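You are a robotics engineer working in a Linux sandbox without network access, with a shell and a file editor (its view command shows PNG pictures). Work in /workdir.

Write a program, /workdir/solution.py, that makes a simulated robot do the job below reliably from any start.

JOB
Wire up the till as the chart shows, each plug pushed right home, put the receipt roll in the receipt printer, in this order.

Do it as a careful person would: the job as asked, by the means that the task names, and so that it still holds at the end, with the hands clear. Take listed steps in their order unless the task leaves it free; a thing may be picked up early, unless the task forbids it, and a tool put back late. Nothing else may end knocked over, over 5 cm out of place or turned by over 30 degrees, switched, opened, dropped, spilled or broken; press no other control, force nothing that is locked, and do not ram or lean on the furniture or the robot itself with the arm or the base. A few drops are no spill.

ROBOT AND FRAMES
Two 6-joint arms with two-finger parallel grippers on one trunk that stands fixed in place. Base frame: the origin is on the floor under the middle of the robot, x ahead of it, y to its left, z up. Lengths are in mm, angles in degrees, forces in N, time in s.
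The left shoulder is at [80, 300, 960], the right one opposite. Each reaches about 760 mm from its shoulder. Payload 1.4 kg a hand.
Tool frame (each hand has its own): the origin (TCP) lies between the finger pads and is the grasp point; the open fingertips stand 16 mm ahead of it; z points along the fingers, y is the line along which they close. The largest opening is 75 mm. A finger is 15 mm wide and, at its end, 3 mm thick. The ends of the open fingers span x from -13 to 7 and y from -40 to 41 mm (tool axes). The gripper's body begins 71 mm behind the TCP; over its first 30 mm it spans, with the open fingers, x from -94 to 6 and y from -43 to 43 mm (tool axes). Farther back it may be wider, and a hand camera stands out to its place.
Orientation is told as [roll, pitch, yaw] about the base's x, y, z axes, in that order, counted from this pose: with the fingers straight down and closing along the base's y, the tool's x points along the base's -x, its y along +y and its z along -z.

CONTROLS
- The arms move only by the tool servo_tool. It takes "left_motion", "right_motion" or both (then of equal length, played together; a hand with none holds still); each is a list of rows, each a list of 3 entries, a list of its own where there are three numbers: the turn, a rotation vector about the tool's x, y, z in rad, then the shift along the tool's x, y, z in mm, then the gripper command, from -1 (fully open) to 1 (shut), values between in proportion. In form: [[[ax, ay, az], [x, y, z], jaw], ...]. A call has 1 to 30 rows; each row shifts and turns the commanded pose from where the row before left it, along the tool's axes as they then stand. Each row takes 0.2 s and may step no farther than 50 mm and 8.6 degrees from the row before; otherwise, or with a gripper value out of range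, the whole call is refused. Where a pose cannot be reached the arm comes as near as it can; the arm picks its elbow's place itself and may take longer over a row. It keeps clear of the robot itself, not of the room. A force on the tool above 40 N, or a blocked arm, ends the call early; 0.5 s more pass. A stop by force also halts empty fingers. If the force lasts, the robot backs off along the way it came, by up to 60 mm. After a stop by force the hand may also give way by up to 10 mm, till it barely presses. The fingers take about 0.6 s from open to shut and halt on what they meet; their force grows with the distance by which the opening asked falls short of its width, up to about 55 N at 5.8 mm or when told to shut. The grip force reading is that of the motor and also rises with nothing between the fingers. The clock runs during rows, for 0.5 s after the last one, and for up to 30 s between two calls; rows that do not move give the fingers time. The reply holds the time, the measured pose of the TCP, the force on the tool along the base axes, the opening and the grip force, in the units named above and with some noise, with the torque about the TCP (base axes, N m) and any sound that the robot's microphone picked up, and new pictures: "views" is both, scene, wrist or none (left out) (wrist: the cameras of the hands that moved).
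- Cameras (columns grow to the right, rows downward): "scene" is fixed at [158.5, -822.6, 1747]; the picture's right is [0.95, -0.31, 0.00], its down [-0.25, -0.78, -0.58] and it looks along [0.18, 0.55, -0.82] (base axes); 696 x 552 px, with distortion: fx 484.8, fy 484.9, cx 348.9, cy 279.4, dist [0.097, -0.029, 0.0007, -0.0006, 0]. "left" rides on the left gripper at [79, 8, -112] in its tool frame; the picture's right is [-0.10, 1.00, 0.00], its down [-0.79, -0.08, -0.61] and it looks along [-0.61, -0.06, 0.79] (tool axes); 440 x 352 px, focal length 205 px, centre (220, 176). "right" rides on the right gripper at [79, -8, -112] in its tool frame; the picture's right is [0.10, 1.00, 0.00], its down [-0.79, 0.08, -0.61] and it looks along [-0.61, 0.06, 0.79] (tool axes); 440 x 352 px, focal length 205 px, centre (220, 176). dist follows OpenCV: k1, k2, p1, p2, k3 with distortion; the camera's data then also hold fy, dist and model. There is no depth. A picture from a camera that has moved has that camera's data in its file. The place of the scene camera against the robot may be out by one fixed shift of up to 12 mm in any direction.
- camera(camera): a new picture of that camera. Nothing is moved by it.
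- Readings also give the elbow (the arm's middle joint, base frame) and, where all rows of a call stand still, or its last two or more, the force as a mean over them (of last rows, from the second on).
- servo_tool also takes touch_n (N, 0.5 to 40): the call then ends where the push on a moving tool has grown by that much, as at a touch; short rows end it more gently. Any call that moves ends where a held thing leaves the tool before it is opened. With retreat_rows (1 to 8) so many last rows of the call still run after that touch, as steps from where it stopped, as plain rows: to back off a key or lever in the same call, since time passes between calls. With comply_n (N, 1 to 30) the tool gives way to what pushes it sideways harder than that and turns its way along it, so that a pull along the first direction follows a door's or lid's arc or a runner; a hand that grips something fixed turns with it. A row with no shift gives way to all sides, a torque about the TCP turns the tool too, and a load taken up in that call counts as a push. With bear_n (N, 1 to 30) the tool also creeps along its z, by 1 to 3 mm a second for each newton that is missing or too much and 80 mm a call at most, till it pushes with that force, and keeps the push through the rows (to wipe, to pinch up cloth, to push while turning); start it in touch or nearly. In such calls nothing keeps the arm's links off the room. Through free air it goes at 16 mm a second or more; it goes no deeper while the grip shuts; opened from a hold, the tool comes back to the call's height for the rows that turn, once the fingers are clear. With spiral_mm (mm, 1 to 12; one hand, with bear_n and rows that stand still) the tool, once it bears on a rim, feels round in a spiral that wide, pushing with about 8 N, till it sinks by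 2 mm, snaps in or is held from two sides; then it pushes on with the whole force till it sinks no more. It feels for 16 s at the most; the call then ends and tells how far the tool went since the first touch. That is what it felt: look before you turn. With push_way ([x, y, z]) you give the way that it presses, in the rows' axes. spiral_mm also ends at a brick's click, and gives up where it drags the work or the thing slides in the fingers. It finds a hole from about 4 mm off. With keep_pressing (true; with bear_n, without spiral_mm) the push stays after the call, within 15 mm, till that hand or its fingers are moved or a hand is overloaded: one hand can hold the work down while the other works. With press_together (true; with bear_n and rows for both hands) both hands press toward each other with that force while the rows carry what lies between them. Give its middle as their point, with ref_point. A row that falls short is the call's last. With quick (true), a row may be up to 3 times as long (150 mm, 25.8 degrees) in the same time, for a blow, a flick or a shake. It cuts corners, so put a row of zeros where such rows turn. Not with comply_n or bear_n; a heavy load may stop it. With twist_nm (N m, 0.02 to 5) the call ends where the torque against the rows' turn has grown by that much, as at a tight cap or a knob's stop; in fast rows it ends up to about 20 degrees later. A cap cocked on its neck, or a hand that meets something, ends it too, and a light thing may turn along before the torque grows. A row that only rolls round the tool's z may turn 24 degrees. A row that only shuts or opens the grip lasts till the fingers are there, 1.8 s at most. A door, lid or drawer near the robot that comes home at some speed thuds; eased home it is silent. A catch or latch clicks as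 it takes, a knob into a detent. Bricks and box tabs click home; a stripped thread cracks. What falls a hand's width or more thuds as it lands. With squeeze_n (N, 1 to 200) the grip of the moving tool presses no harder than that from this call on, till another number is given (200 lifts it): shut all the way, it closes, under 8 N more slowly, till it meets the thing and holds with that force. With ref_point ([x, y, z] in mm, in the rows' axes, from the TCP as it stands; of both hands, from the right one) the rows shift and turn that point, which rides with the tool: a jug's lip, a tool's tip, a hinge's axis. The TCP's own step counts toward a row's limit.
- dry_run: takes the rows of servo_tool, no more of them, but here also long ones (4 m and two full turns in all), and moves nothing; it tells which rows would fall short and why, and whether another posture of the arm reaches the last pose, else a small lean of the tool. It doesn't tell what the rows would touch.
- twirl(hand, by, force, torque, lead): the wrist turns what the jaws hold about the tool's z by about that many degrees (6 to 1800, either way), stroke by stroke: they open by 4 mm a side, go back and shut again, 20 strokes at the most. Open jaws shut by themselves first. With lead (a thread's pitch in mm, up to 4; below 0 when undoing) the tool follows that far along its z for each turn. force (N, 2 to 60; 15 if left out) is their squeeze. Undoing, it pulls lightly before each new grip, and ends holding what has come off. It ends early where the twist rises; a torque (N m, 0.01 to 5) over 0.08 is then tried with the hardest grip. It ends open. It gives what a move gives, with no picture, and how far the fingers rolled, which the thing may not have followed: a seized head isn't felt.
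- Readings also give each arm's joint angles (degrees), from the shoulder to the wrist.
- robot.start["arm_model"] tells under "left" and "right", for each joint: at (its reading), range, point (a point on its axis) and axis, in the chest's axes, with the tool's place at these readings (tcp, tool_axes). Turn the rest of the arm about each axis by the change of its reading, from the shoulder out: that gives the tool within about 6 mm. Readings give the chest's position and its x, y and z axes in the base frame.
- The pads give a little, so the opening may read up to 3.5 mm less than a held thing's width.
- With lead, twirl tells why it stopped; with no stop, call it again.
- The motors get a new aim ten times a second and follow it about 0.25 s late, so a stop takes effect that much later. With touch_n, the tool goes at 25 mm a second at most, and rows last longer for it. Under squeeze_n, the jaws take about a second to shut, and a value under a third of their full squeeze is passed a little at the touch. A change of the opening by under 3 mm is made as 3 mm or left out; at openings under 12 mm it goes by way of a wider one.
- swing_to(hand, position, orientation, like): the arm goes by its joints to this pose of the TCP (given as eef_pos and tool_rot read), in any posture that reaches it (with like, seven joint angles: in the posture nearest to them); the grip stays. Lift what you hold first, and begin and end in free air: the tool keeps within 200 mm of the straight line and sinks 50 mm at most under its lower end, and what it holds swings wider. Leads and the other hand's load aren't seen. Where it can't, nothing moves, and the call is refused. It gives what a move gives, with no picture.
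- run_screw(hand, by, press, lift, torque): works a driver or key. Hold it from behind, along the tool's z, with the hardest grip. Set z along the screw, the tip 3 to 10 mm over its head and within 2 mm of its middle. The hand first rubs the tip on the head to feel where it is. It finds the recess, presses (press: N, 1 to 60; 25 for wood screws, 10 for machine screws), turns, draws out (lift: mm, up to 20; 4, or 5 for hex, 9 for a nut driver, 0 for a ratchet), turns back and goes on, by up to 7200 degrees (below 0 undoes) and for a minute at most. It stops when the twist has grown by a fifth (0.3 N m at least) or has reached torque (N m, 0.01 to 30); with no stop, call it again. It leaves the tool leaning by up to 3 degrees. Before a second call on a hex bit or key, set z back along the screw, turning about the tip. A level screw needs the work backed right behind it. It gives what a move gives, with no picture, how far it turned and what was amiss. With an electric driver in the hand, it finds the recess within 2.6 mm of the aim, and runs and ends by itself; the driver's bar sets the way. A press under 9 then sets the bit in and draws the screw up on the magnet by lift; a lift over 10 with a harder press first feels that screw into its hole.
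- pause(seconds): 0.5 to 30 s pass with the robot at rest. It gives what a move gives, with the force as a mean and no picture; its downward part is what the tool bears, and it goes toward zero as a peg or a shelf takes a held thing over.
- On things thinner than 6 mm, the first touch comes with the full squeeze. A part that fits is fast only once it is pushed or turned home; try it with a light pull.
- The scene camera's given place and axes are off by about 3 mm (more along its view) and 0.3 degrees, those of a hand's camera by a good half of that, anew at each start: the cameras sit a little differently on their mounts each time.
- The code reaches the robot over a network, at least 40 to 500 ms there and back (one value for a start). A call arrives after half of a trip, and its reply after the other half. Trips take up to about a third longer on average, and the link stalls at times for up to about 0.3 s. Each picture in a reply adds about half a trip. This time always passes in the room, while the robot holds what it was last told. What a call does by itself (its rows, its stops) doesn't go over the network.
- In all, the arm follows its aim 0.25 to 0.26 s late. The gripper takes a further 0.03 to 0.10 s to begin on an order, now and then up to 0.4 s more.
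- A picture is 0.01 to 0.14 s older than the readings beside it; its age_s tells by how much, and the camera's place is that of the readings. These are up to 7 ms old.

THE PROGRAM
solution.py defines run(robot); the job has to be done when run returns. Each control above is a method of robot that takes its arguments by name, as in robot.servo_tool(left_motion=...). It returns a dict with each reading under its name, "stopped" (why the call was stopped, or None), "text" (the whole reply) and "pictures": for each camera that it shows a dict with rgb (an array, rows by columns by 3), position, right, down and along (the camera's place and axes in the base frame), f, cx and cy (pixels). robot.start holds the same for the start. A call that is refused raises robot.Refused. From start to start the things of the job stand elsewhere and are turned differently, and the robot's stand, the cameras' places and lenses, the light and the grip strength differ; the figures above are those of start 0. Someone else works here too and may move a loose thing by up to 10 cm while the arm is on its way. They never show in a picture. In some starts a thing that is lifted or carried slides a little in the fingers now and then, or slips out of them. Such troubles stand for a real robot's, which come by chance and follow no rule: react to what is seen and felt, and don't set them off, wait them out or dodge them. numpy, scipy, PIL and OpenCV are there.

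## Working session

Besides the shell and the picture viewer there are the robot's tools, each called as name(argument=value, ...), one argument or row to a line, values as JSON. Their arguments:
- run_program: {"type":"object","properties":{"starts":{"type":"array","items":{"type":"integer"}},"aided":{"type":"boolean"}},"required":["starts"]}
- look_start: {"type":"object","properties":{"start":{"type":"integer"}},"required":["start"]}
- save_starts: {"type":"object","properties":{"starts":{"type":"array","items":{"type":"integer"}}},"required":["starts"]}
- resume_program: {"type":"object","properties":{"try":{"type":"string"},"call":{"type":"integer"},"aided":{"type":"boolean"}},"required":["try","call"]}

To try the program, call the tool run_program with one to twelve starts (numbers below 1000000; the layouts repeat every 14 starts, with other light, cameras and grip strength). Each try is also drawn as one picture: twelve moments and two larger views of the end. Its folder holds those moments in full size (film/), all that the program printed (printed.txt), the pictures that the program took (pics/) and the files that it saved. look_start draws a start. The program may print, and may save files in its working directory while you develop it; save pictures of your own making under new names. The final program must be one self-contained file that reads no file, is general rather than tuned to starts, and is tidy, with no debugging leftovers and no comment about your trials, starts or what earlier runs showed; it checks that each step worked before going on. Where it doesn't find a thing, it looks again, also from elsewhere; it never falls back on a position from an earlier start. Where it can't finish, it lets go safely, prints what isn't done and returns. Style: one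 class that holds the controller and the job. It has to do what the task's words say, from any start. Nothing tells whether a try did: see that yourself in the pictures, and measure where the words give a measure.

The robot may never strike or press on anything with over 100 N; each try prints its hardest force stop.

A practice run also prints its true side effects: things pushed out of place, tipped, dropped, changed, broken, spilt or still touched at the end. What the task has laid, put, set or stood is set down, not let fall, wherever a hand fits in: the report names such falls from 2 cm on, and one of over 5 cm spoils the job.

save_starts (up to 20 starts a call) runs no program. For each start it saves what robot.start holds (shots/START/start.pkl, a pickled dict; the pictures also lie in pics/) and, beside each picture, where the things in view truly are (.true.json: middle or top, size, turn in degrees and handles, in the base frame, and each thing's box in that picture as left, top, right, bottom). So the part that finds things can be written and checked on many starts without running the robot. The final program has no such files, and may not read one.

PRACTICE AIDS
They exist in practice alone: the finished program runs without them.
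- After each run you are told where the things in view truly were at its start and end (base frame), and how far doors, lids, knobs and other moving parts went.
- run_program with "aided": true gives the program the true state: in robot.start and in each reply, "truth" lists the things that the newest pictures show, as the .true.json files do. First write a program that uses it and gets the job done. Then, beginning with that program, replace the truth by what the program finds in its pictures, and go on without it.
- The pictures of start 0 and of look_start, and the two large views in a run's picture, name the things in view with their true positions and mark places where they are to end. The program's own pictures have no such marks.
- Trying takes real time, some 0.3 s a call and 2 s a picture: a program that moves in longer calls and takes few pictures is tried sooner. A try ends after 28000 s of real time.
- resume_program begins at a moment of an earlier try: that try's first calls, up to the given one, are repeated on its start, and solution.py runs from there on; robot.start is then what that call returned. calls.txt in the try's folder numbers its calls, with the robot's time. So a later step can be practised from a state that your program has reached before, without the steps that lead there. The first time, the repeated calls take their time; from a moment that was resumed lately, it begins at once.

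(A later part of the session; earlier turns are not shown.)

```bash
cd /workdir; cat src/f_job.py
```

```text
    # ------------------------------------------------------------ finding the things

    def find_till(self):
        """Place the till roughly from whole pictures, then exactly from its sockets."""
        pictures = self.robot.start["pictures"]
        for _ in range(3):
            views = [make_view(pictures[name]) for name in ("left", "right", "scene")]
            for view, arm in zip(views, self.arms):
                self.mask_gripper(view, arm)
            for place in rough_places(views)[:2]:
                self.rough = self.till = place
                for arm in self.arms:
                    self.lock_on(arm)
                if self.fixes:
                    return
            pictures = {name: self.robot.camera(camera=name)["pictures"][name] for name in pictures}
        raise Setback("the till was not found")

    def lock_on(self, arm):
        """Look at the sockets from several sides, to learn how this arm truly stands to them."""
        middle = np.clip(0.6 * self.hand(arm)[1, 3] - 20, -200, 60)
        arm.opening, seen = 3, 0
        for x, aside, z, yaw, tilt in ((-130, 0, 175, 0, 30), (-100, -40, 115, -25, 40), (-100, 40, 115, 25, 40),
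                                       (-190, 0, 175, 0, 40), (-170, -100, 175, 15, 45), (-230, -60, 150, -10, 50)):
            pose = frame((x, middle + aside, z), hand_axes(yaw, tilt))
            if seen < 3 and (seen or z > 140) and self.reaches(arm, [pose]):
                try:
                    self.travel(arm, pose, z)
                    seen += self.look(arm).marks > 1
                except Setback:
                    continue
        arm.ready, arm.rest = seen > 1, arm.joints
        if self.fixes:
            self.park(arm)

    def arms_for(self, *points):
        """The arms that can work, each with the cost of using it at these points, the best first."""
        costs = [(sum(abs(carry(self.till, point)[1] - arm.points[0][1]) for point in points) / 60 + 2 * arm.parked, arm)
                 for arm in self.arms if arm.ready]
        return sorted(costs, key=lambda item: item[0])

    def look_at(self, point, yaw=0.0):
        """Look down on a point of the table and note what lies there."""
        for (tilt, ahead), (_, arm) in product(((0, 15), (20, 70), (40, 170)), self.arms_for(point)):
            for way in (yaw, self.bearing(arm, point)):
                place = np.r_[point[:2], 165] - euler(yaw=way)[:, 0] * ahead
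                pose = frame(np.minimum(place, [-110, 400, 165]), hand_axes(way, tilt))
                if self.clearances(arm, [pose], 3)[0] > 20 and self.reaches(arm, [pose]):
                    self.turn_to(arm)
                    arm.opening = 3
                    self.travel(arm, pose)
                    return self.note_table(self.look(arm))

    def note_table(self, view):
        """Bring the list of loose plugs, the roll's place and the map of litter up to date."""
        roll = spot_roll(view)
        if roll and (self.roll is None or roll.share > 0.6):
            self.roll = SimpleNamespace(kind="roll", pose=roll.pose, fresh=True)
        plugged = [plug for plug in self.plugs if plug.socket]
        covered = [carry(plug.pose, plug_parts(plug.kind)[0] * [1.5, 1, 1]) for plug in plugged]
        if self.roll:
            covered.append(carry(self.roll.pose, shape_of("roll")[0] * 1.15))
        shown, paints, found = read_table(view, covered)
        loose = [SimpleNamespace(kind=colour, pose=fit.pose, socket=None, share=fit.share, fresh=True)
                 for colour, fit in found]
        for plug in self.plugs:
            around = carry(plug.pose, lattice([-20, 0, 20], [-12, 12], [0])[:, :, 0])
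            if not (plug.socket or sample(shown.astype(np.float32), grid_cells(around)).min() > 0.5):
                plug.share *= 0.9
                loose.append(plug)
        self.plugs = plugged
        for plug in sorted(loose, key=lambda plug: -plug.share):
            alike = [other for other in self.plugs if other.kind == plug.kind]
            if len(alike) < 2 and all(other.socket or distance(other.pose, plug.pose) > 25 for other in alike):
                self.plugs.append(plug)
        for colour, paint in paints.items():
            self.litter[colour][shown] = paint[shown]

    def search(self, found, near=None):
        """Look over the table from one place after another until found() holds."""
        places = [(-130, 280, 0), (-130, -20, 0), (-130, -280, 0), (-130, -500, 0), (-90, 400, -20),
                  (-190, 130, 20), (-70, 130, -20), (-190, -380, -20), (-70, -150, 20), (-60, -570, 25)]
        for x, y, yaw in places if near is None else sorted(places, key=lambda place: abs(place[1] - near[1])):
            if found():
                break
            self.look_at(np.array([x, y, 0.0]), yaw)
        return found()

    def review(self, thing):
        """Look at a thing again that may have moved; True if that was needed."""
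        if thing.fresh:
            return False
        thing.fresh = True
        self.look_at(thing.pose[:3, 3])
        return True

    def loose_ends(self, colour):
        """The plugs of a lead that are in no socket, first the one that lies nearer to the till's middle."""
        return sorted((plug for plug in self.plugs if plug.kind == colour and not plug.socket),
                      key=lambda plug: abs(plug.pose[1, 3] - SOCKETS["till DRAWER"][1][1]))

    # ------------------------------------------------------------ choosing how to take a plug

    def litter_at(self, plug, pose, xs, ys):
        """How much of these points round a plug's pose is covered by other leads."""
        cells = grid_cells(carry(lying(plug.kind, *pose[:2, 3], heading(pose)), lattice(xs, ys, [0])[:, :, 0]))
        return np.max([sample(paint, cells) for colour, paint in self.litter.items() if colour != plug.kind], 0).mean()

    def grips(self, plug, pose, arm, options):
        """Those of the options (cost, grip) that this arm can use on a plug at this pose, the best first."""
        width, boxes, rated = girth(plug.kind, pose)[0], self.obstacles(arm), []
        others = np.array([other.pose[:3, 3] for other in self.plugs if other is not plug] + [BAY])
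        for cost, grip in options:
            hand, xs = grip_pose(plug.kind, pose, grip), grip.slide + np.r_[-6:13:3]
            beside = np.linspace(width / 2 + 2, (width + grip.room) / 2 + 5, 6)
            cost += self.litter_at(plug, pose, xs, np.r_[-beside, beside]) * (30 if grip.lift > 3 else 100)
            cost += self.litter_at(plug, pose, xs, [-4, 0, 4]) * 60
            cost += 12 * (np.linalg.norm(others - (hand @ arm.mount)[:3, 3], axis=1).min() < 45)
            rated.append((cost + 4 * self.boldness * self.dice.random(), grip, hand))
        for cost, grip, hand in sorted(rated, key=lambda item: item[0]):
            way = [hand, shifted(hand, [0, 0, 30]), self.hover(hand)]
            if self.clearances(arm, way, width + grip.room, boxes=boxes).min() > 4 and self.reaches(arm, way):
                yield cost, grip

    @staticmethod
    def hover(hand):
        """The pose from which the hand comes down to a grip: above and behind it, and off the devices' faces."""
        return shifted(hand, hand[:3, 0] * [27, 27, 0] + [-np.clip(hand[0, 3] + 60, 0, 25), 0, 70])

    def can_seat(self, arm, socket, in_hand):
        """Whether this arm can push a plug home that it holds like this."""
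        colour = SOCKETS[socket][0]
        way = [seated(socket, depth) @ inverse(in_hand) for depth in (PLUG[colour][4], -40)]
        joints = self.joints_for(arm, way[0])
        if joints is None or not self.reaches(arm, way, joints):
            return False
        pushing = joints + self.give(arm, joints, 24 * AHEAD)
        return (((arm.limits[0] < pushing) & (pushing < arm.limits[1])).all()
                and self.clearances(arm, way, PLUG[colour][1]).min() > 4)

    def plan_grip(self, plug, pose, socket):
        """The best (cost, arm, grip) to take a plug at this pose straight to a socket, or None."""
        if on_side(pose):
            return None
        roll, plans = roll_of(pose), []
        holds = [Grip(tilt, roll, 0, 0, slide, 0) for tilt in (43, 48.5, 35) for slide in (-3, -7, 1)]
        leans = roll + np.array([0, 9, -9] + [-np.copysign(16, roll)] * (abs(roll) > 20))
        for arm_cost, arm in self.arms_for(pose[:3, 3], SOCKETS[socket][1]):
            if plans and arm_cost > plans[0][0]:
                break
            options = [(abs(hold.tilt - 43) / 2 + abs(hold.slide + 3) / 2 + abs(lean - 0.65 * roll) / 2 + abs(skew) / 4
                        + abs(22 - abs(lean) / 2 - room) / 5 + lift, hold._replace(lean=lean, skew=skew, room=room, lift=lift))
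                       for hold in holds if self.can_seat(arm, socket, clamped(grip_pose(plug.kind, pose, hold), pose))
                       for lean, skew, room, lift in product(leans, (0, 12, -12), (22, 12), (0, 4.5))]
            plans += [(arm_cost + cost, arm, grip) for cost, grip in islice(self.grips(plug, pose, arm, options), 1)]
        return min(plans, key=lambda plan: plan[0], default=None)

    def anchor(self, plug):
        """Where a plug's lead is fast, if its other end is in a socket."""
        return next((carry(other.pose, (-27, 0, 0)) for other in self.plugs
                     if other.kind == plug.kind and other.socket and other is not plug), None)

    def free_places(self, plug, near):
        """Poses on the open table, near this one, to which a plug's lead lets it go, the best first.

        A lead that is fast at its other end twists the less, the straighter it runs."""
        rated, anchor = [], self.anchor(plug)
        xs = np.unique(np.clip(near[0, 3] + np.array([-100, -50, -25, 0, 25, 50, 100]), -195, -70))
        for x, aside, turning in product(xs, np.r_[-210:211:30], np.r_[-120:121:30]):
            place = lying(plug.kind, x, near[1, 3] + aside, heading(near) + turning)
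            cost = distance(place, near) / 10 + abs(turning) / 8
            if anchor is not None:
                way = carry(place, (-27, 0, 0)) - anchor
                if np.linalg.norm(way) > LEAD_LENGTH - 25:
                    continue
                cost += (LEAD_LENGTH - way @ place[:3, 0]) / (5 if on_side(plug.pose) else 15)
            cost += 150 * self.litter_at(plug, place, np.r_[-24:31:6], np.r_[-24:25:4])
            cost += sum(20 for colour, zone in LOOPS.items() if colour != plug.kind and box_distance(place[:3, 3], *zone) < 10)
            rated.append((cost, place))
        return [place for _, place in sorted(rated, key=lambda item: item[0])]

    def landing(self, arm, kind, in_hand, place, roll):
        """The hand's pose that sets a plug down at a place with this roll, or None if the arm cannot do that."""
        hand, width = place @ frame(axes=euler(roll)) @ inverse(in_hand), PLUG[kind][1]
        corners = np.vstack([carry(in_hand, plug_parts(kind)[0]), *finger_corners(width)])
        hand = shifted(hand, [0, 0, -carry(hand, corners)[:, 2].min()])
        way = [hand, shifted(hand, [0, 0, 25] - 30 * hand[:3, 2])]
        if self.clearances(arm, way, width + 4).min() > 2 and self.reaches(arm, way):
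            return hand

    def plan_shift(self, plug, socket, near):
        """How to move a plug to a place near a pose, from where it can be taken for a socket: (arm, grip, place, roll).

        A plug that lies on its side is set down tipped so far that it falls flat."""
        roll, rolls, tilts = roll_of(plug.pose), [0], (35, 20, 0)
        if on_side(plug.pose):
            roll, rolls, tilts = roll - np.copysign(90, roll), np.copysign([35, 145], roll), (0,)
        options = [(abs(grip.tilt - 20) / 10 + abs(grip.lean * np.cos(np.radians(grip.skew)) - 0.7 * roll) / 3
                    + abs((grip.skew + 90) % 180 - 90) / 5 + (22 - grip.room) / 5 + grip.lift / 2, grip)
                   for grip in map(Grip._make, product(tilts, (0, 10, -10, 18, -18, 26, -26),
                                                       (0, 20, -20, 180, 160, 200), (22, 12), (0,), (0, 4.5)))]
        ways = sorted(((arm_cost + cost, arm, grip) for arm_cost, arm in self.arms_for(plug.pose[:3, 3], near[:3, 3])
                       for cost, grip in islice(self.grips(plug, plug.pose, arm, options), 12)), key=lambda way: way[0])
        for place in self.free_places(plug, near)[:250] if ways else []:
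            for roll, (_, arm, grip) in product(rolls, ways):
                if self.landing(arm, plug.kind, clamped(grip_pose(plug.kind, plug.pose, grip), plug.pose), place, roll) is not None:
                    plan = self.plan_grip(plug, place, socket)
                    if plan and (self.boldness or not (plan[2].lean or plan[2].skew)):
                        return arm, grip, place, roll
                    break
        raise Setback(f"a {plug.kind} plug lies out of reach")

    # ------------------------------------------------------------ taking and laying down

    def close_in(self, arm, plug, grip):
        """Bring the open fingers round a plug on the table, looking as they come nearer."""
        def above(height):
            return shifted(grip_pose(plug.kind, plug.pose, grip), [0, 0, height])

        self.travel(arm, self.hover(above(0)), 130)
        fit = fit_lying(self.look(arm), plug.pose, plug.kind, (0, 30, -30), ((0, 0), (6, 0), (-6, 0), (0, 6), (0, -6)))
        plug.fresh = fit.share > 0.45 and distance(fit.pose, plug.pose) < 15
        if not plug.fresh:
            raise Setback(f"a {plug.kind} plug is not where it was")
        planned, plug.pose = plug.pose, fit.pose
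        if abs(roll_of(fit.pose) - roll_of(planned)) % 165 > 15 or abs(fit.pose[2, 0] - planned[2, 0]) > 0.15:
            raise Setback(f"a {plug.kind} plug lies tipped")
        self.follow(arm, [above(28)], 15)
        self.settle(arm, above(20), DOWN, 3, 2)
        fit = fit_outline(self.look(arm), plug.pose, plug.kind, spread(1.5, 2, 1.5, 0.5, 0.5, 2), (6, 3, 2, 1.5))
        if fit.share < 0.15:
            plug.fresh = False
            raise Setback(f"a {plug.kind} plug is not where it was")
        if fit.share > 0.4:
            plug.pose = fit.pose
        self.settle(arm, above(0), DOWN, 1.8, 3, beyond=0 if grip.lift else 2.5)

    def pick(self, arm, plug, grip, squarely=True):
        """Grip a plug; the fingers' opening tells whether they have it, and by which faces."""
        self.turn_to(arm)
        arm.opening = girth(plug.kind, plug.pose)[0] + grip.room
        self.close_in(arm, plug, grip)
        self.set_jaws(arm, 0)
        width, height = girth(plug.kind, plug.pose)
        if abs(arm.width + 1 - width) > 1:
            plug.fresh = abs(arm.width + 1 - height) < 0.7
            if plug.fresh:
                plug.pose = lying(plug.kind, *plug.pose[:2, 3], heading(plug.pose), roll_of(plug.pose) + 90)
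            if squarely or plug.fresh or not min(width, height) - 2 < arm.width < np.hypot(width, height) - 1:
                raise Setback(f"the fingers missed a {plug.kind} plug")
        self.note_grip(arm, plug)

    def note_grip(self, arm, thing):
        thing.gripped = inverse(nudged(arm.mount, self.errors[arm.errors][9:])) @ clamped(self.hand(arm), thing.pose)
        arm.held, thing.in_camera, thing.width, thing.sightings = thing, thing.gripped, arm.width, []
        for other in self.plugs + [thing]:
            other.fresh = False

    def slack_pull(self, arm):
        """The shift toward its other end that keeps the held plug's lead slack as it is lifted."""
        anchor = self.anchor(arm.held)
        way = np.zeros(3) if anchor is None else (anchor - self.hand(arm)[:3, 3]) * [1, 1, 0]
        return way * max(0, 1 - 0.77 * LEAD_LENGTH / max(np.linalg.norm(way), 1))

    def lay_down(self, arm, places, roll):
        """Set the held plug down at the first of these places that the arm can reach."""
        for place in places:
            hand = self.landing(arm, arm.held.kind, self.in_hand(arm), place, roll)
            if hand is not None:
                self.travel(arm, shifted(hand, [0, 0, 22]), 45, self.slack_pull(arm))
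                self.follow(arm, [shifted(hand, DOWN)], 8)
                return self.let_go(arm)
        raise Setback(f"there is no place for a {arm.held.kind} plug")

    def let_go(self, arm, room=14):
        """Open the fingers a little and draw the hand away, backward and then up."""
        thing, hand = arm.held, self.hand(arm)
        if thing:
            thing.pose, arm.held = hand @ self.in_hand(arm), None
        self.set_jaws(arm, min(FULL_OPENING, max(arm.opening, arm.width + room)))
        back = shifted(hand, [0, 0, 8] - 25 * hand[:3, 2])
        self.follow(arm, [back, shifted(back, [0, 0, 30])], 12)

    def shift(self, plug, socket, near):
        arm, grip, place, roll = self.plan_shift(plug, socket, near)
        self.pick(arm, plug, grip, squarely=False)
        self.lay_down(arm, [place], roll)

    # ------------------------------------------------------------ plugging in

    def nose(self, arm):
        """Where the tip of the held plug's nose is."""
        length, _, _, _, nose = PLUG[arm.held.kind]
        return carry(self.hand(arm) @ self.in_hand(arm), (length / 2 + nose, 0, 0))

    def seating(self, arm, socket, depth, offset=(0, 0)):
        """The hand's pose with the held plug's nose so deep in a socket."""
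        return seated(socket, depth, offset) @ inverse(self.in_hand(arm))

    def plug_in(self, arm, socket):
        """Carry the held plug to a socket, line it up by sight and push it home."""
        plug, binds = arm.held, 0
        self.travel(arm, self.seating(arm, socket, -40, (0, 5)), max(SOCKETS[socket][1][2] + 25, 95), self.slack_pull(arm))
        self.look(arm)
        for offset in ((0, 0.5), (0, 0.5), (1.2, 1.5), (-1.2, -0.5), (-1.2, 1.5), (1.2, -0.5)):
            self.settle(arm, self.seating(arm, socket, -12, (0, -2)), AHEAD, 3, 2)
            self.look(arm)
            self.settle(arm, self.seating(arm, socket, -4, offset), AHEAD, 2, 2)
            self.look(arm)
            self.settle(arm, self.seating(arm, socket, 0, offset), AHEAD, 1.3, 5, beyond=3.5, force=3)
            touch = self.nose(arm)[0]
            if self.push_home(arm, socket, offset):
                return
            if self.nose(arm)[0] < touch + 1.5:
                ray = plug.gripped[:3, 3] / np.linalg.norm(plug.gripped[:3, 3])
                plug.gripped = shifted(plug.gripped, -0.7 * self.nose(arm)[0] * ray)
            else:
                binds += 1
            plug.sightings = []
            self.draw_back(arm)
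            if binds == 2:
                break
        raise Setback(f"a {plug.kind} plug did not go into the {socket} socket")

    def push_home(self, arm, socket, offset=(0, 0)):
        """Push with growing force until the plug snaps in, and let go; False if it stands on the socket's rim."""
        plug, first = arm.held, self.nose(arm)[0]
        for force in PUSHES:
            self.press(arm, self.seating(arm, socket, self.nose(arm)[0] + 2.5, offset), force)
            if self.reply["text"].rfind("snap") > self.reply["text"].rfind("pop"):
                plug.socket = socket
                self.let_go(arm)
                plug.pose = seated(socket, PLUG[plug.kind][4])
                self.inspect(plug, self.look(arm))
                return True
            depth, *aside = self.nose(arm) - SOCKETS[socket][1]
            if np.hypot(*aside) > 4.5 or (force[0] > 20 and depth < first + 1.5):
                break
        return False

    def draw_back(self, arm):
        """Pull the held plug off the devices' faces, no harder than needed."""
        for force in (2, 5, 9, 14, 20):
            if self.nose(arm)[0] > -4:
                self.press(arm, shifted(self.hand(arm), -6 * AHEAD), -force * AHEAD)

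    def inspect(self, plug, view):
        """How far a plug stands out of its socket in this view; infinite if it is not seen there."""
        home = seated(plug.socket, PLUG[plug.kind][4])
        fit = best_fit(fit_outline(view, shifted(home, -out * AHEAD), plug.kind, spread(2.5, 0.7, 0.5, 1, 1.5, 1.5), (4, 2.5, 1.5))
                       for out in (0, 4, 8))
        return home[0, 3] - fit.pose[0, 3] if fit.share > 0.4 else np.inf

    def check_plugs(self):
        """Look at every plug that should be in a socket."""
        self.in_doubt = False
        for plug in sorted((plug for plug in self.plugs if plug.socket), key=lambda plug: -plug.pose[1, 3]):
            for (_, arm), yaw in product(self.arms_for(plug.pose[:3, 3]), (0, 25, -25)):
                pose = frame(plug.pose[:3, 3] + euler(yaw=yaw) @ [-60, 0, 0] + [0, 0, 85], hand_axes(yaw, 25))
                if self.clearances(arm, [pose], 50)[0] > 12 and self.reaches(arm, [pose]):
                    self.turn_to(arm)
                    arm.opening = 50
                    self.travel(arm, pose, 160)
                    self.inspect(plug, self.look(arm))
                    break

    # ------------------------------------------------------------ the wiring, step by step

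    def open_sockets(self):
        """The sockets that still lack a plug, in the order to serve them."""
        return [socket for socket in ORDER if all(plug.socket != socket for plug in self.plugs)]

    def make_room(self, socket, zone):
        """Get the lead for a socket out of a zone of the table; False if there is nothing to do about it.

        It is drawn out by its far end if there is table enough for that, else by the end in the zone."""
        colour = SOCKETS[socket][0]
        ends, moves = self.loose_ends(colour), self.setbacks[colour]
        if len(ends) < 2 or box_distance(ends[0].pose[:3, 3], *zone) > 0 or moves > 2:
            return False
        plug = ends[bool(moves < 2 and ends[1].pose[1, 3] < zone[0][1])]
        if not (self.review(ends[0]) or self.review(plug)):
            x, y = plug.pose[:2, 3]
            near = (zone[0][0] - 30, y) if plug is ends[0] else (x, zone[0][1] - LEAD_LENGTH - 75)
            self.setbacks[colour] += 1
            self.shift(plug, socket, lying(colour, *near, heading(plug.pose)))
        return True

    def work_on(self, socket):
        """Take the next step toward having a plug in this socket."""
        colour, place, _ = SOCKETS[socket]
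        if any(self.make_room(other, LOOPS[colour]) for other in CLEAR_FIRST.get(socket, [])):
            return
        if not self.search(lambda: self.loose_ends(colour), place):
            raise Setback(f"a {colour} plug was not found")
        choices = []
        for rank, plug in enumerate(self.loose_ends(colour)[::-1 if socket == "power supply" else 1]):
            plan = self.plan_grip(plug, plug.pose, socket)
            choices.append(((plan[0] if plan else 35) + rank * (25 - 8 * self.boldness), plug, plan))
        _, plug, plan = min(choices, key=lambda choice: choice[0])
        if self.review(plug):
            return
        if plan:
            self.pick(plan[1], plug, plan[2])
            self.plug_in(plan[1], socket)
        else:
            self.setbacks[socket] += 0.5
            self.shift(plug, socket, plug.pose)

    def attempt(self, name, step, *arguments):
        """Try a step; after each setback, its choices are varied more boldly."""
        self.boldness = min(int(self.setbacks[name]), 3)
        try:
            step(*arguments)
        except Setback as setback:
            self.setbacks[name] += 1
            self.recover(setback)

    def recover(self, setback):
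        """After a setback, leave the hands free of plugs and off the table."""
        for arm in self.arms:
            for _ in range(4):
                with suppress(Setback):
                    self.unload(arm)
                    break

    def unload(self, arm):
        thing = arm.held
        if thing and arm.width < 2.5:
            thing.pose[:2, 3], arm.held = self.hand(arm)[:2, 3], None
        if not arm.held:
            if self.hand(arm)[2, 3] < 60:
                self.let_go(arm)
        elif thing is not self.roll:
            thing.width = arm.width
            self.draw_back(arm)
            pose = self.hand(arm) @ self.in_hand(arm)
            self.lay_down(arm, self.free_places(thing, pose), 90 * (abs(self.in_hand(arm)[1, 1]) < 0.7))

    def wire_up(self):
        self.search(lambda: len(self.plugs) == len(SOCKETS))
        while True:
            sockets = [socket for socket in self.open_sockets() if self.setbacks[socket] < PATIENCE]
            if not sockets:
                return self.attempt("check", self.check_plugs)
            self.attempt(sockets[0], self.work_on, sockets[0])

    # ------------------------------------------------------------ the roll

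    def take_roll(self):
        """Grip the roll by its end faces."""
        roll = self.roll
        for (_, arm), tilt, skew in product(self.arms_for(roll.pose[:3, 3], BAY), (22, 10, 35, 0), (0, 180)):
            grip = Grip(tilt, 0, skew, FULL_OPENING - ROLL_WIDTH, 0, 5)
            hand, goal = grip_pose("roll", roll.pose, grip), grip_pose("roll", frame(BAY), grip._replace(skew=0))
            if (self.reaches(arm, [hand, self.hover(hand)]) and self.reaches(arm, [goal, shifted(goal, [0, 0, 80])])):
                break
        else:
            raise Setback("the roll lies out of reach")
        self.turn_to(arm)
        arm.opening = FULL_OPENING
        self.travel(arm, self.hover(hand), 140)
        fit = fit_outline(self.look(arm), roll.pose, "roll", spread(5, 5, 2.5, 0.5, 0.5, 6), (9, 5, 3, 2))
        if fit.share < 0.4 or distance(fit.pose, roll.pose) > 15:
            roll.fresh = False
            raise Setback("the roll is not where it was")
        roll.pose = fit.pose
        hand = grip_pose("roll", roll.pose, grip)
        self.follow(arm, [shifted(hand, [0, 0, 45])], 15)
        self.settle(arm, shifted(hand, [0, 0, 35]), DOWN, 3, 3)
        self.look(arm)
        self.follow(arm, [hand], 8)
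        self.set_jaws(arm, 0, squeeze_n=20)
        if abs(arm.width - ROLL_WIDTH) > 5:
            roll.fresh = False
            raise Setback("the fingers missed the roll")
        self.note_grip(arm, roll)
        return arm

    def drop_in(self, arm):
        """Lower the held roll into the printer's bay and let go."""
        in_hand = self.in_hand(arm)
        axes = hand_axes(0, 22)
        goal = frame(BAY - axes @ in_hand[:3, 3], axes)
        self.travel(arm, shifted(goal, [0, 0, 80]), 140)
        self.look(arm)
        self.settle(arm, shifted(goal, [0, 0, 68]), DOWN, 3, 3)
        self.look(arm)
        self.follow(arm, [shifted(goal, [0, 0, 10])], 10)
        self.follow(arm, [shifted(goal, [0, 0, -4])], 4)
        self.look(arm)
        self.let_go(arm, 10)
        self.look(arm)

    def load_roll(self):
        if not self.search(lambda: self.roll):
            raise Setback("the roll was not found")
        self.roll.fresh = False
        self.review(self.roll)
        self.drop_in(self.take_roll())

    def run(self):
        self.find_till()
        self.wire_up()
        self.attempt("roll", self.load_roll)
        for arm in self.arms:
            self.park(arm)


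def run(robot):
    TillJob(robot).run()
```

```bash
cd /workdir; cat src/e_core.py
```

```text
# ---------------------------------------------------------------- the robot and its job

JOINTS = [0, 1, 3, 4, 5, 6]  # the readings that belong to real joints
SLACK = np.array([0.3, 1.05, 0.9, 0.85, 0.7, 0.68])  # degrees a joint trails its aim, through friction
STIFFNESS = np.array([80.0, 80.0, 80.0, 10.0, 10.0, 10.0])  # N m per rad
NOSE = np.array([-15.0, 0.0, 29.0])  # about where a held plug's nose is in the tool frame
STILL = 4  # rows that let an arm come to rest
AHEAD, DOWN = np.array([1.0, 0, 0]), np.array([0, 0, -1.0])

# The order keeps each low socket free of hanging leads until it has its plug.
ORDER = ["receipt printer", "till PRINTER", "power supply", "till POWER", "cash drawer",
         "till DRAWER", "scanner", "card reader", "till CARDS", "till SCANNER"]
# Before these sockets are served, these other leads are drawn out from under the loop to come.
CLEAR_FIRST = {"till PRINTER": ["till POWER"], "cash drawer": ["till SCANNER", "till CARDS"]}
# The pushes that drive a plug home, in N: ever harder, and to one side or another to free it where it binds.
PUSHES = np.array([(8, 0, 0), (15, 0, 0), (21, 0, 0), (25, 0, -2), (28, 0, -4), (29, 0, 3), (30, 3, -1), (31, -3, -1)], float)
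PATIENCE = 10  # setbacks at one step before it is given up

# How the hand is turned against a thing, how much wider the fingers stand than it, and where on it they land.
Grip = namedtuple("Grip", "tilt lean skew room slide lift")


class Setback(Exception):
    """A step did not work."""


def tool_reading(reply, name):
    return frame(reply[name + "_eef_pos"], euler(*reply[name + "_tool_rot"]) @ FINGERS_DOWN)


class TillJob:
    def __init__(self, robot):
        self.robot, self.reply, self.in_doubt = robot, robot.start, False
        self.arms = [self.make_arm(name, first) for name, first in (("left", 6), ("right", 21))]
        self.take(robot.start)
        for arm in self.arms:
            arm.aim = arm.rest = arm.joints
        self.rough = self.till = np.eye(4)  # the till in the base frame: first guess and best estimate
        self.errors, self.fixes, self.fit = np.zeros(len(ERROR_SPREAD)), [], None
        self.plugs, self.roll = [], None
        self.setbacks, self.boldness, self.dice = Counter(), 0, np.random.default_rng(0)
        self.litter = {colour: np.zeros(TABLE_GRID.shape[:2], np.float32) for colour in PAINT}

    def make_arm(self, name, first):
        start = self.robot.start
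        model, chest = start["arm_model"][name], np.array(start["chest position"])
        axes, limits = np.array(model["axis"])[JOINTS], np.array(model["range"])[JOINTS].T
        arm = SimpleNamespace(
            name=name, side=1 if name == "left" else -1, axes=axes / np.linalg.norm(axes, axis=1)[:, None],
            points=np.array(model["point"])[JOINTS] + chest, zero=np.array(model["at"])[JOINTS],
            limits=limits, tool=frame(model["tcp"] + chest, Rotation.from_matrix(np.transpose(model["tool_axes"])).as_matrix()),
            joints=np.array(start[name + "_joint angles"])[JOINTS],
            errors=slice(first, first + 15), travel=0.0, opening=FULL_OPENING, width=FULL_OPENING, held=None,
            table=np.array([-0.2, 0.15]), ready=False, parked=False)
        arm.mount = inverse(tool_reading(start, name)) @ make_view(start["pictures"][name]).pose
        return arm

    # ------------------------------------------------------------ where the hands truly are

    def model(self, arm, joints, drift=0):
        """The hand's and its camera's pose, and how the camera's changes with the errors and the joints."""
        offsets, stand, mount = np.split(self.errors[arm.errors], [6, 9])
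        tool, jacobian = forward(arm, joints + offsets + drift)
        hand = inverse(self.till) @ shifted(tool, stand)
        camera = hand @ nudged(arm.mount, mount)

        def at_camera(axes, pivot):
            change = np.kron(np.eye(2), axes)
            change[:3, 3:] = np.radians(np.cross(axes.T, camera[:3, 3] - pivot)).T
            return change

        by_joints = at_camera(self.till[:3, :3].T, hand[:3, 3]) @ jacobian
        by_errors = np.zeros((6, len(self.errors)))
        by_errors[:, :6] = -at_camera(self.till[:3, :3].T, 0)
        by_errors[:, arm.errors] = np.hstack([by_joints, -by_errors[:, :3], np.kron(np.eye(2), hand[:3, :3])])
        return hand, camera, by_errors, by_joints

    def likeness(self, arm, joints, travel):
        """Covariance of the joints' leftover error in this posture with that at each fix."""
        apart = np.linalg.norm([fix.joints - joints for fix in self.fixes], axis=1)
        since = np.abs([fix.travel - travel for fix in self.fixes])
        return ([fix.arm is arm for fix in self.fixes]
                * (DRIFT ** 2 * np.exp(-(apart / 50) ** 2 / 2) + PLAY ** 2 * np.exp(-since / 15)))

    def calibrate(self):
        """Fit the till's place and the arms' errors to all camera poses measured so far."""
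        self.fixes = self.fixes[-120:]
        likeness = np.kron([self.likeness(fix.arm, fix.joints, fix.travel) for fix in self.fixes], np.ones((6, 6)))
        for _ in range(3 if len(self.fixes) < 12 else 1):
            _, cameras, by_errors, by_joints = zip(*(self.model(fix.arm, fix.joints) for fix in self.fixes))
            misses = np.concatenate([difference(fix.pose, camera) for fix, camera in zip(self.fixes, cameras)])
            by_errors, by_joints = np.vstack(by_errors), np.vstack(by_joints)
            trust = np.linalg.inv((by_errors * ERROR_SPREAD ** 2) @ by_errors.T + likeness * (by_joints @ by_joints.T)
                                  + block_diag(*(fix.noise for fix in self.fixes)))
            weights = trust @ (misses + by_errors @ self.errors)
            self.errors = ERROR_SPREAD ** 2 * (weights @ by_errors)
            self.till = nudged(self.rough, self.errors[:6])
        self.fit = SimpleNamespace(by_errors=by_errors, by_joints=by_joints, trust=trust, weights=weights)

    def drift(self, arm, joints):
        if not self.fixes:
            return np.zeros(6)
        travel = arm.travel + np.linalg.norm(joints - arm.joints)
        return np.repeat(self.likeness(arm, joints, travel), 6) * self.fit.weights @ self.fit.by_joints

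    def hand(self, arm, joints=None):
        joints = arm.joints if joints is None else joints
        return self.model(arm, joints, self.drift(arm, joints))[0]

    def joints_for(self, arm, pose, near=None, spare=6):
        """The joint readings at which the hand is truly at this pose, or None if it is out of reach."""
        offsets, stand, _ = np.split(self.errors[arm.errors], [6, 9])
        goal, (low, high) = shifted(self.till @ pose, -stand), arm.limits + [[spare], [-spare]]
        if near is None:
            wrist = carry(goal, [-43, 0, -240]) - arm.points[0]
            near = np.clip([-arm.side * np.degrees(np.arctan2(wrist[1], wrist[0])), 25, 90, 30, 90, 0] - offsets, low, high)
        joints, miss = solve_joints(arm, goal, near + offsets, offsets + [np.minimum(low, near - 1), np.maximum(high, near + 1)])
        return None if miss > 0.5 else joints - offsets - self.drift(arm, joints - offsets)

    def look(self, arm):
        """Take a picture with a hand's camera; the sockets in it improve the calibration."""
        self.drive(arm, [], still=1, views="wrist")
        view = make_view(self.reply["pictures"][arm.name])
        view.hand, view.pose, by_errors, by_joints = self.model(arm, arm.joints, self.drift(arm, arm.joints))
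        view.table, plug_held = arm.table, arm.held is not None and arm.held is not self.roll
        if plug_held:
            self.sight_held(view, arm.held)
        self.mask_gripper(view, arm, arm.held if plug_held else None)
        unmarked = view.free.copy()
        for plug in self.plugs:
            pose = view.pose @ plug.in_camera if plug is arm.held else plug.pose
            if carry(inverse(view.pose), pose[:3, 3])[2] > 60:
                for part in plug_parts(plug.kind):
                    cover(view.free, project(view, carry(pose, part)), 1 if plug is arm.held else 2)
        covariance = ((by_errors * ERROR_SPREAD ** 2) @ by_errors.T + (DRIFT ** 2 + PLAY ** 2) * by_joints @ by_joints.T
                      + spread(0.3, 0.3, 0.3, 0.1, 0.1, 0.1))
        if self.fixes:
            shared = ((by_errors * ERROR_SPREAD ** 2) @ self.fit.by_errors.T
                      + by_joints @ self.fit.by_joints.T * np.repeat(self.likeness(arm, arm.joints, arm.travel), 6))
            covariance -= shared @ self.fit.trust @ shared.T
        view.marks, pose, noise = track(view, covariance)
        if view.marks:
            self.fixes.append(SimpleNamespace(arm=arm, joints=arm.joints, travel=arm.travel, pose=pose, noise=noise))
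            self.calibrate()
            view.hand, view.pose, _, _ = self.model(arm, arm.joints, self.drift(arm, arm.joints))
        view.free, view.mount = unmarked, inverse(view.hand) @ view.pose
        hue = table_hue(view)
        view.table = arm.table = arm.table if hue is None else hue
        return view

    @staticmethod
    def sight_held(view, plug):
        """Measure how a plug sits in the fingers; the middle one of the last sightings counts."""
        view.free[GRIPPER_ROW:] = 0
        fit = best_fit(fit_outline(view, view.pose @ nudged(plug.gripped, [0, shift, 0, 0, 0, 0]), plug.kind,
                                   spread(1, 3, 3, 0.5, 5, 0.5), (6, 3, 2, 1.5)) for shift in (0, -3, 3))
        if fit.share > 0.4:
            plug.sightings = plug.sightings[-2:] + [inverse(view.pose) @ fit.pose]
            plug.in_camera = sorted(plug.sightings, key=lambda pose: -pose[1, 0])[len(plug.sightings) // 2]

    @staticmethod
    def mask_gripper(view, arm, plug=None):
        """Mask the fingers; a plug between them tells more closely where they are."""
        view.free[GRIPPER_ROW:] = 0
        middle, margin = ((arm.mount @ plug.in_camera)[1, 3], 2) if plug else (0, 5)
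        for finger in finger_corners(arm.width):
            cover(view.free, project(view, finger + [0, middle, 0], arm.mount), margin)

    def in_hand(self, arm):
        """The pose of the held thing in the tool frame."""
        return nudged(arm.mount, self.errors[arm.errors][9:]) @ arm.held.in_camera

    # ------------------------------------------------------------ moving

    def take(self, reply):
        """Note the readings of a reply."""
        self.reply = reply
        self.in_doubt |= "heard: pop" in reply["text"]
        for arm in self.arms:
            rounded = np.array(reply[arm.name + "_joint angles"])[JOINTS]
            joints = solve_joints(arm, tool_reading(reply, arm.name), rounded)[0]
            arm.travel += max(0.0, np.linalg.norm(joints - arm.joints) - 0.15)
            arm.joints, arm.width = joints, reply[arm.name + "_width"]

    def drive(self, arm, aims, still=STILL, **options):
        """Lead the joints' aims through these values; False if the robot stopped on the way."""
        jaw, rows, aims = 1 - 2 * arm.opening / FULL_OPENING, [], list(aims) or [arm.aim]
        pose = forward(arm, arm.aim)[0]
        for aim in aims + aims[-1:] * (still - 1):
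            for step in between(pose, forward(arm, aim)[0], 45, 8):
                move, pose = inverse(pose) @ step, step
                rows.append([turn_vector(move[:3, :3]).tolist(), move[:3, 3].tolist(), jaw])
        arm.aim = aims[-1]
        for first in range(0, len(rows), 30):
            self.take(self.robot.servo_tool(**{arm.name + "_motion": rows[first:first + 30]}, **options))
            if self.reply["stopped"] or "commanded pose" in self.reply["text"]:
                arm.aim = arm.joints
                break
        if arm.held and arm.width < arm.held.width - 4:
            raise Setback(f"the {arm.held.kind} slipped out of the fingers")
        return arm.aim is aims[-1]

    def follow(self, arm, poses, pace=30.0):
        """Move the hand through these poses at pace mm a row, leading each joint by its slack.

        Where a joint lands short, its aim is taken to lie a little short too."""
        pose, joints, lead, aims = self.hand(arm), arm.joints, np.clip(arm.aim - arm.joints, -SLACK, SLACK), []
        for goal in poses:
            for pose in between(pose, goal, pace, pace / 5):
                following = self.joints_for(arm, pose, joints, 1)
                if following is None or np.abs(following - joints).max() > 30:
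                    raise Setback("a pose is out of reach")
                change, joints = following - joints, following
                lead = np.where(abs(change) > 0.03, np.sign(change) * SLACK, lead)
                aims.append(joints + lead)
        if not self.drive(arm, aims):
            raise Setback(f"the arm was stopped ({self.reply['stopped']})")
        arm.aim = arm.aim - 0.3 * np.clip(joints - arm.joints, -2, 2) * (abs(change) > 0.2)

    def joint_step(self, arm, joints, step):
        """The change of the joints that nudges the hand by a small step."""
        jacobian = forward(arm, joints)[1]
        step = np.kron(np.eye(2), self.till[:3, :3]) @ step
        return np.linalg.solve(jacobian.T @ jacobian + 1e-3 * np.eye(6), jacobian.T @ step)

    def give(self, arm, joints, force):
        """How far each joint's aim has to lead for a force on a plug's nose in the fingers."""
        tool, jacobian = forward(arm, joints)
        force = self.till[:3, :3] @ force
        load = np.r_[np.degrees(force), np.cross(tool[:3, :3] @ NOSE, force)]
        return np.degrees(load @ jacobian / 1000 / STIFFNESS)

    def stance(self, arm, goal, way):
        """The joints at a goal, and their change for each mm along way."""
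        joints = self.joints_for(arm, goal, arm.joints, 1)
        if joints is None:
            raise Setback("a pose is out of reach")
        return joints, self.joint_step(arm, joints, np.r_[way, 0, 0, 0])

    def settle(self, arm, goal, way, within, tries, beyond=0.0, force=0.0):
        """Run up to a pose along way, again and again, until the hand lands within so many mm of it.

        Every joint arrives from the same side each time. With beyond, the run is aimed so much farther,
        to end in touch, and then leans on with the force; only the miss across the way counts."""
        for _ in range(tries):
            joints, advance = self.stance(arm, shifted(goal, way * beyond), way)
            lead, back = np.copysign(SLACK, advance), np.copysign(np.maximum(abs(advance) * (7 + 1.5 * beyond), 0.2), advance)
            aims = [joints - back - 1.3 * lead] * 2 + [joints - back + 0.3 * lead]
            aims += [joints + lead - back * share for share in (0.75, 0.5, 0.25, 0, 0)]
            aims += [aims[-1] + self.give(arm, joints, share * force * way) for share in (0.5, 1) if force]
            if not self.drive(arm, aims):
                raise Setback(f"the arm was stopped ({self.reply['stopped']})")
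            miss = difference(goal, self.hand(arm))
            if beyond:
                miss = np.r_[miss[:3] - way * (miss[:3] @ way), 0, 0, 0]
            arm.aim = arm.aim - 0.5 * np.clip(self.joint_step(arm, joints, miss), -2, 2)
            if np.linalg.norm(miss) < within:
                return

    def press(self, arm, goal, force):
        """Push toward a pose with a pulse of this force, keeping the soft wrist straight."""
        size = np.linalg.norm(force)
        joints, advance = self.stance(arm, goal, force / size)
        ramp = np.r_[min(2.5, size / 4):size:4.5] / size
        shares = np.r_[ramp, 1, 1, 1, ramp[::-1]]
        self.drive(arm, joints + np.copysign(SLACK, advance) + np.outer(shares, self.give(arm, joints, force)))

    def set_jaws(self, arm, opening, **options):
        arm.opening = opening
        self.drive(arm, [], still=6, **options)

    # ------------------------------------------------------------ finding a way

    def obstacles(self, arm):
        """Boxes round what this arm's hand has to keep clear of."""
        boxes = [box[:2] for box in DEVICES.values()] + BACKGROUND
        boxes += [SOCKETS[plug.socket][1] + np.array([(-42, -9, -7), (0, 9, 7)]) for plug in self.plugs if plug.socket]
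        other = self.arms[arm is self.arms[0]]
        bodies = [(carry(self.hand(other, other.rest), hand_balls(20)[:, :3]), 40)]
        if self.roll and self.roll is not arm.held:
            bodies.append((carry(self.roll.pose, shape_of("roll")[0]), 1))
        return np.array(boxes + [(points.min(0) - margin, points.max(0) + margin) for points, margin in bodies])

    def clearances(self, arm, poses, opening, load=np.zeros((0, 3)), boxes=None):
        """The distance of the hand and its load from the obstacles, at each of these poses."""
        balls = np.vstack([hand_balls(opening), np.c_[load, np.zeros(len(load))]])
        boxes = self.obstacles(arm) if boxes is None else boxes
        return np.array([(box_distance(carry(pose, balls[:, :3])[:, None], boxes[:, 0], boxes[:, 1]) - balls[:, 3:]).min()
                         for pose in poses])

    def reaches(self, arm, poses, joints=None):
        """Whether the arm can pass through these poses without a jump of its joints."""
        for pose in poses:
            before, joints = joints, self.joints_for(arm, pose, joints)
            if joints is None or (before is not None and np.abs(joints - before).max() > 30):
                return False
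        return True

    def travel(self, arm, goal, height=150.0, pull=(0, 0, 0)):
        """Take the hand to a pose by a short free way that crosses at this height or more.

        pull shifts the top of the first rise, so that a lead in the hand stays slack."""
        start, opening, load = self.hand(arm), max(arm.width, arm.opening), np.zeros((0, 3))
        if arm.held:
            shape = shape_of("roll")[0] if arm.held is self.roll else np.vstack(plug_parts(arm.held.kind))
            load = carry(self.in_hand(arm), shape)
        ends = self.clearances(arm, [start, goal], opening, load)
        ways = []
        for level, back, share, upright in product(height + np.array([0, 45, 90]), (1000, -70, -130), (1, 0), (0, 1)):
            if share == 0 and not np.any(pull):
                continue
            up, over = (shifted(pose, [min(0, back - pose[0, 3]), 0, max(0, level - pose[2, 3])])
                        for pose in (shifted(start, np.multiply(pull, share)), goal))
            middle = (up[:3, 3] + over[:3, 3]) / 2
            stops = [start, up] + [frame(middle, hand_axes(self.bearing(arm, middle), 25))] * upright + [over, goal]
            way = [pose for a, b in zip(stops, stops[1:]) for pose in between(a, b, 30, 6)]
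            ways.append((len(way) + 10 * (1 - share), way))
        boxes, rated = self.obstacles(arm), []
        for length, way in sorted(ways, key=lambda item: item[0]):
            if rated and length > min(rated)[0]:
                break
            apart = np.linalg.norm([[pose[:3, 3] - end[:3, 3] for end in (start, goal)] for pose in way], axis=2)
            wanted = np.minimum((ends - 2 + 0.1 * apart).min(1), 18)
            lack = (wanted - self.clearances(arm, way, opening, load, boxes)).max()
            if lack < 10 and self.reaches(arm, way, arm.joints):
                rated.append((length + 4 * max(lack, 0), len(rated), way))
        if not rated:
            raise Setback("there is no free way")
        arm.parked = False
        self.follow(arm, min(rated)[2])

    def bearing(self, arm, point):
        """The direction of a point from the arm's shoulder."""
        way = point - carry(inverse(self.till), arm.points[0])
        return np.degrees(np.arctan2(way[1], way[0]))

    def park(self, arm):
        """Draw an arm back to its own side."""
        for out in (460, 380, 320, 260):
            pose = inverse(self.till) @ frame((280, arm.side * out, TABLE_HEIGHT + 200), FINGERS_DOWN)
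            joints = self.joints_for(arm, pose)
            if not arm.parked and joints is not None and self.clearances(arm, [pose], 20)[0] > 20:
                self.travel(arm, pose, 170)
                arm.parked, arm.rest = True, joints

    def turn_to(self, arm):
        """Make room for this arm to work."""
        self.park(self.arms[arm is self.arms[0]])
```

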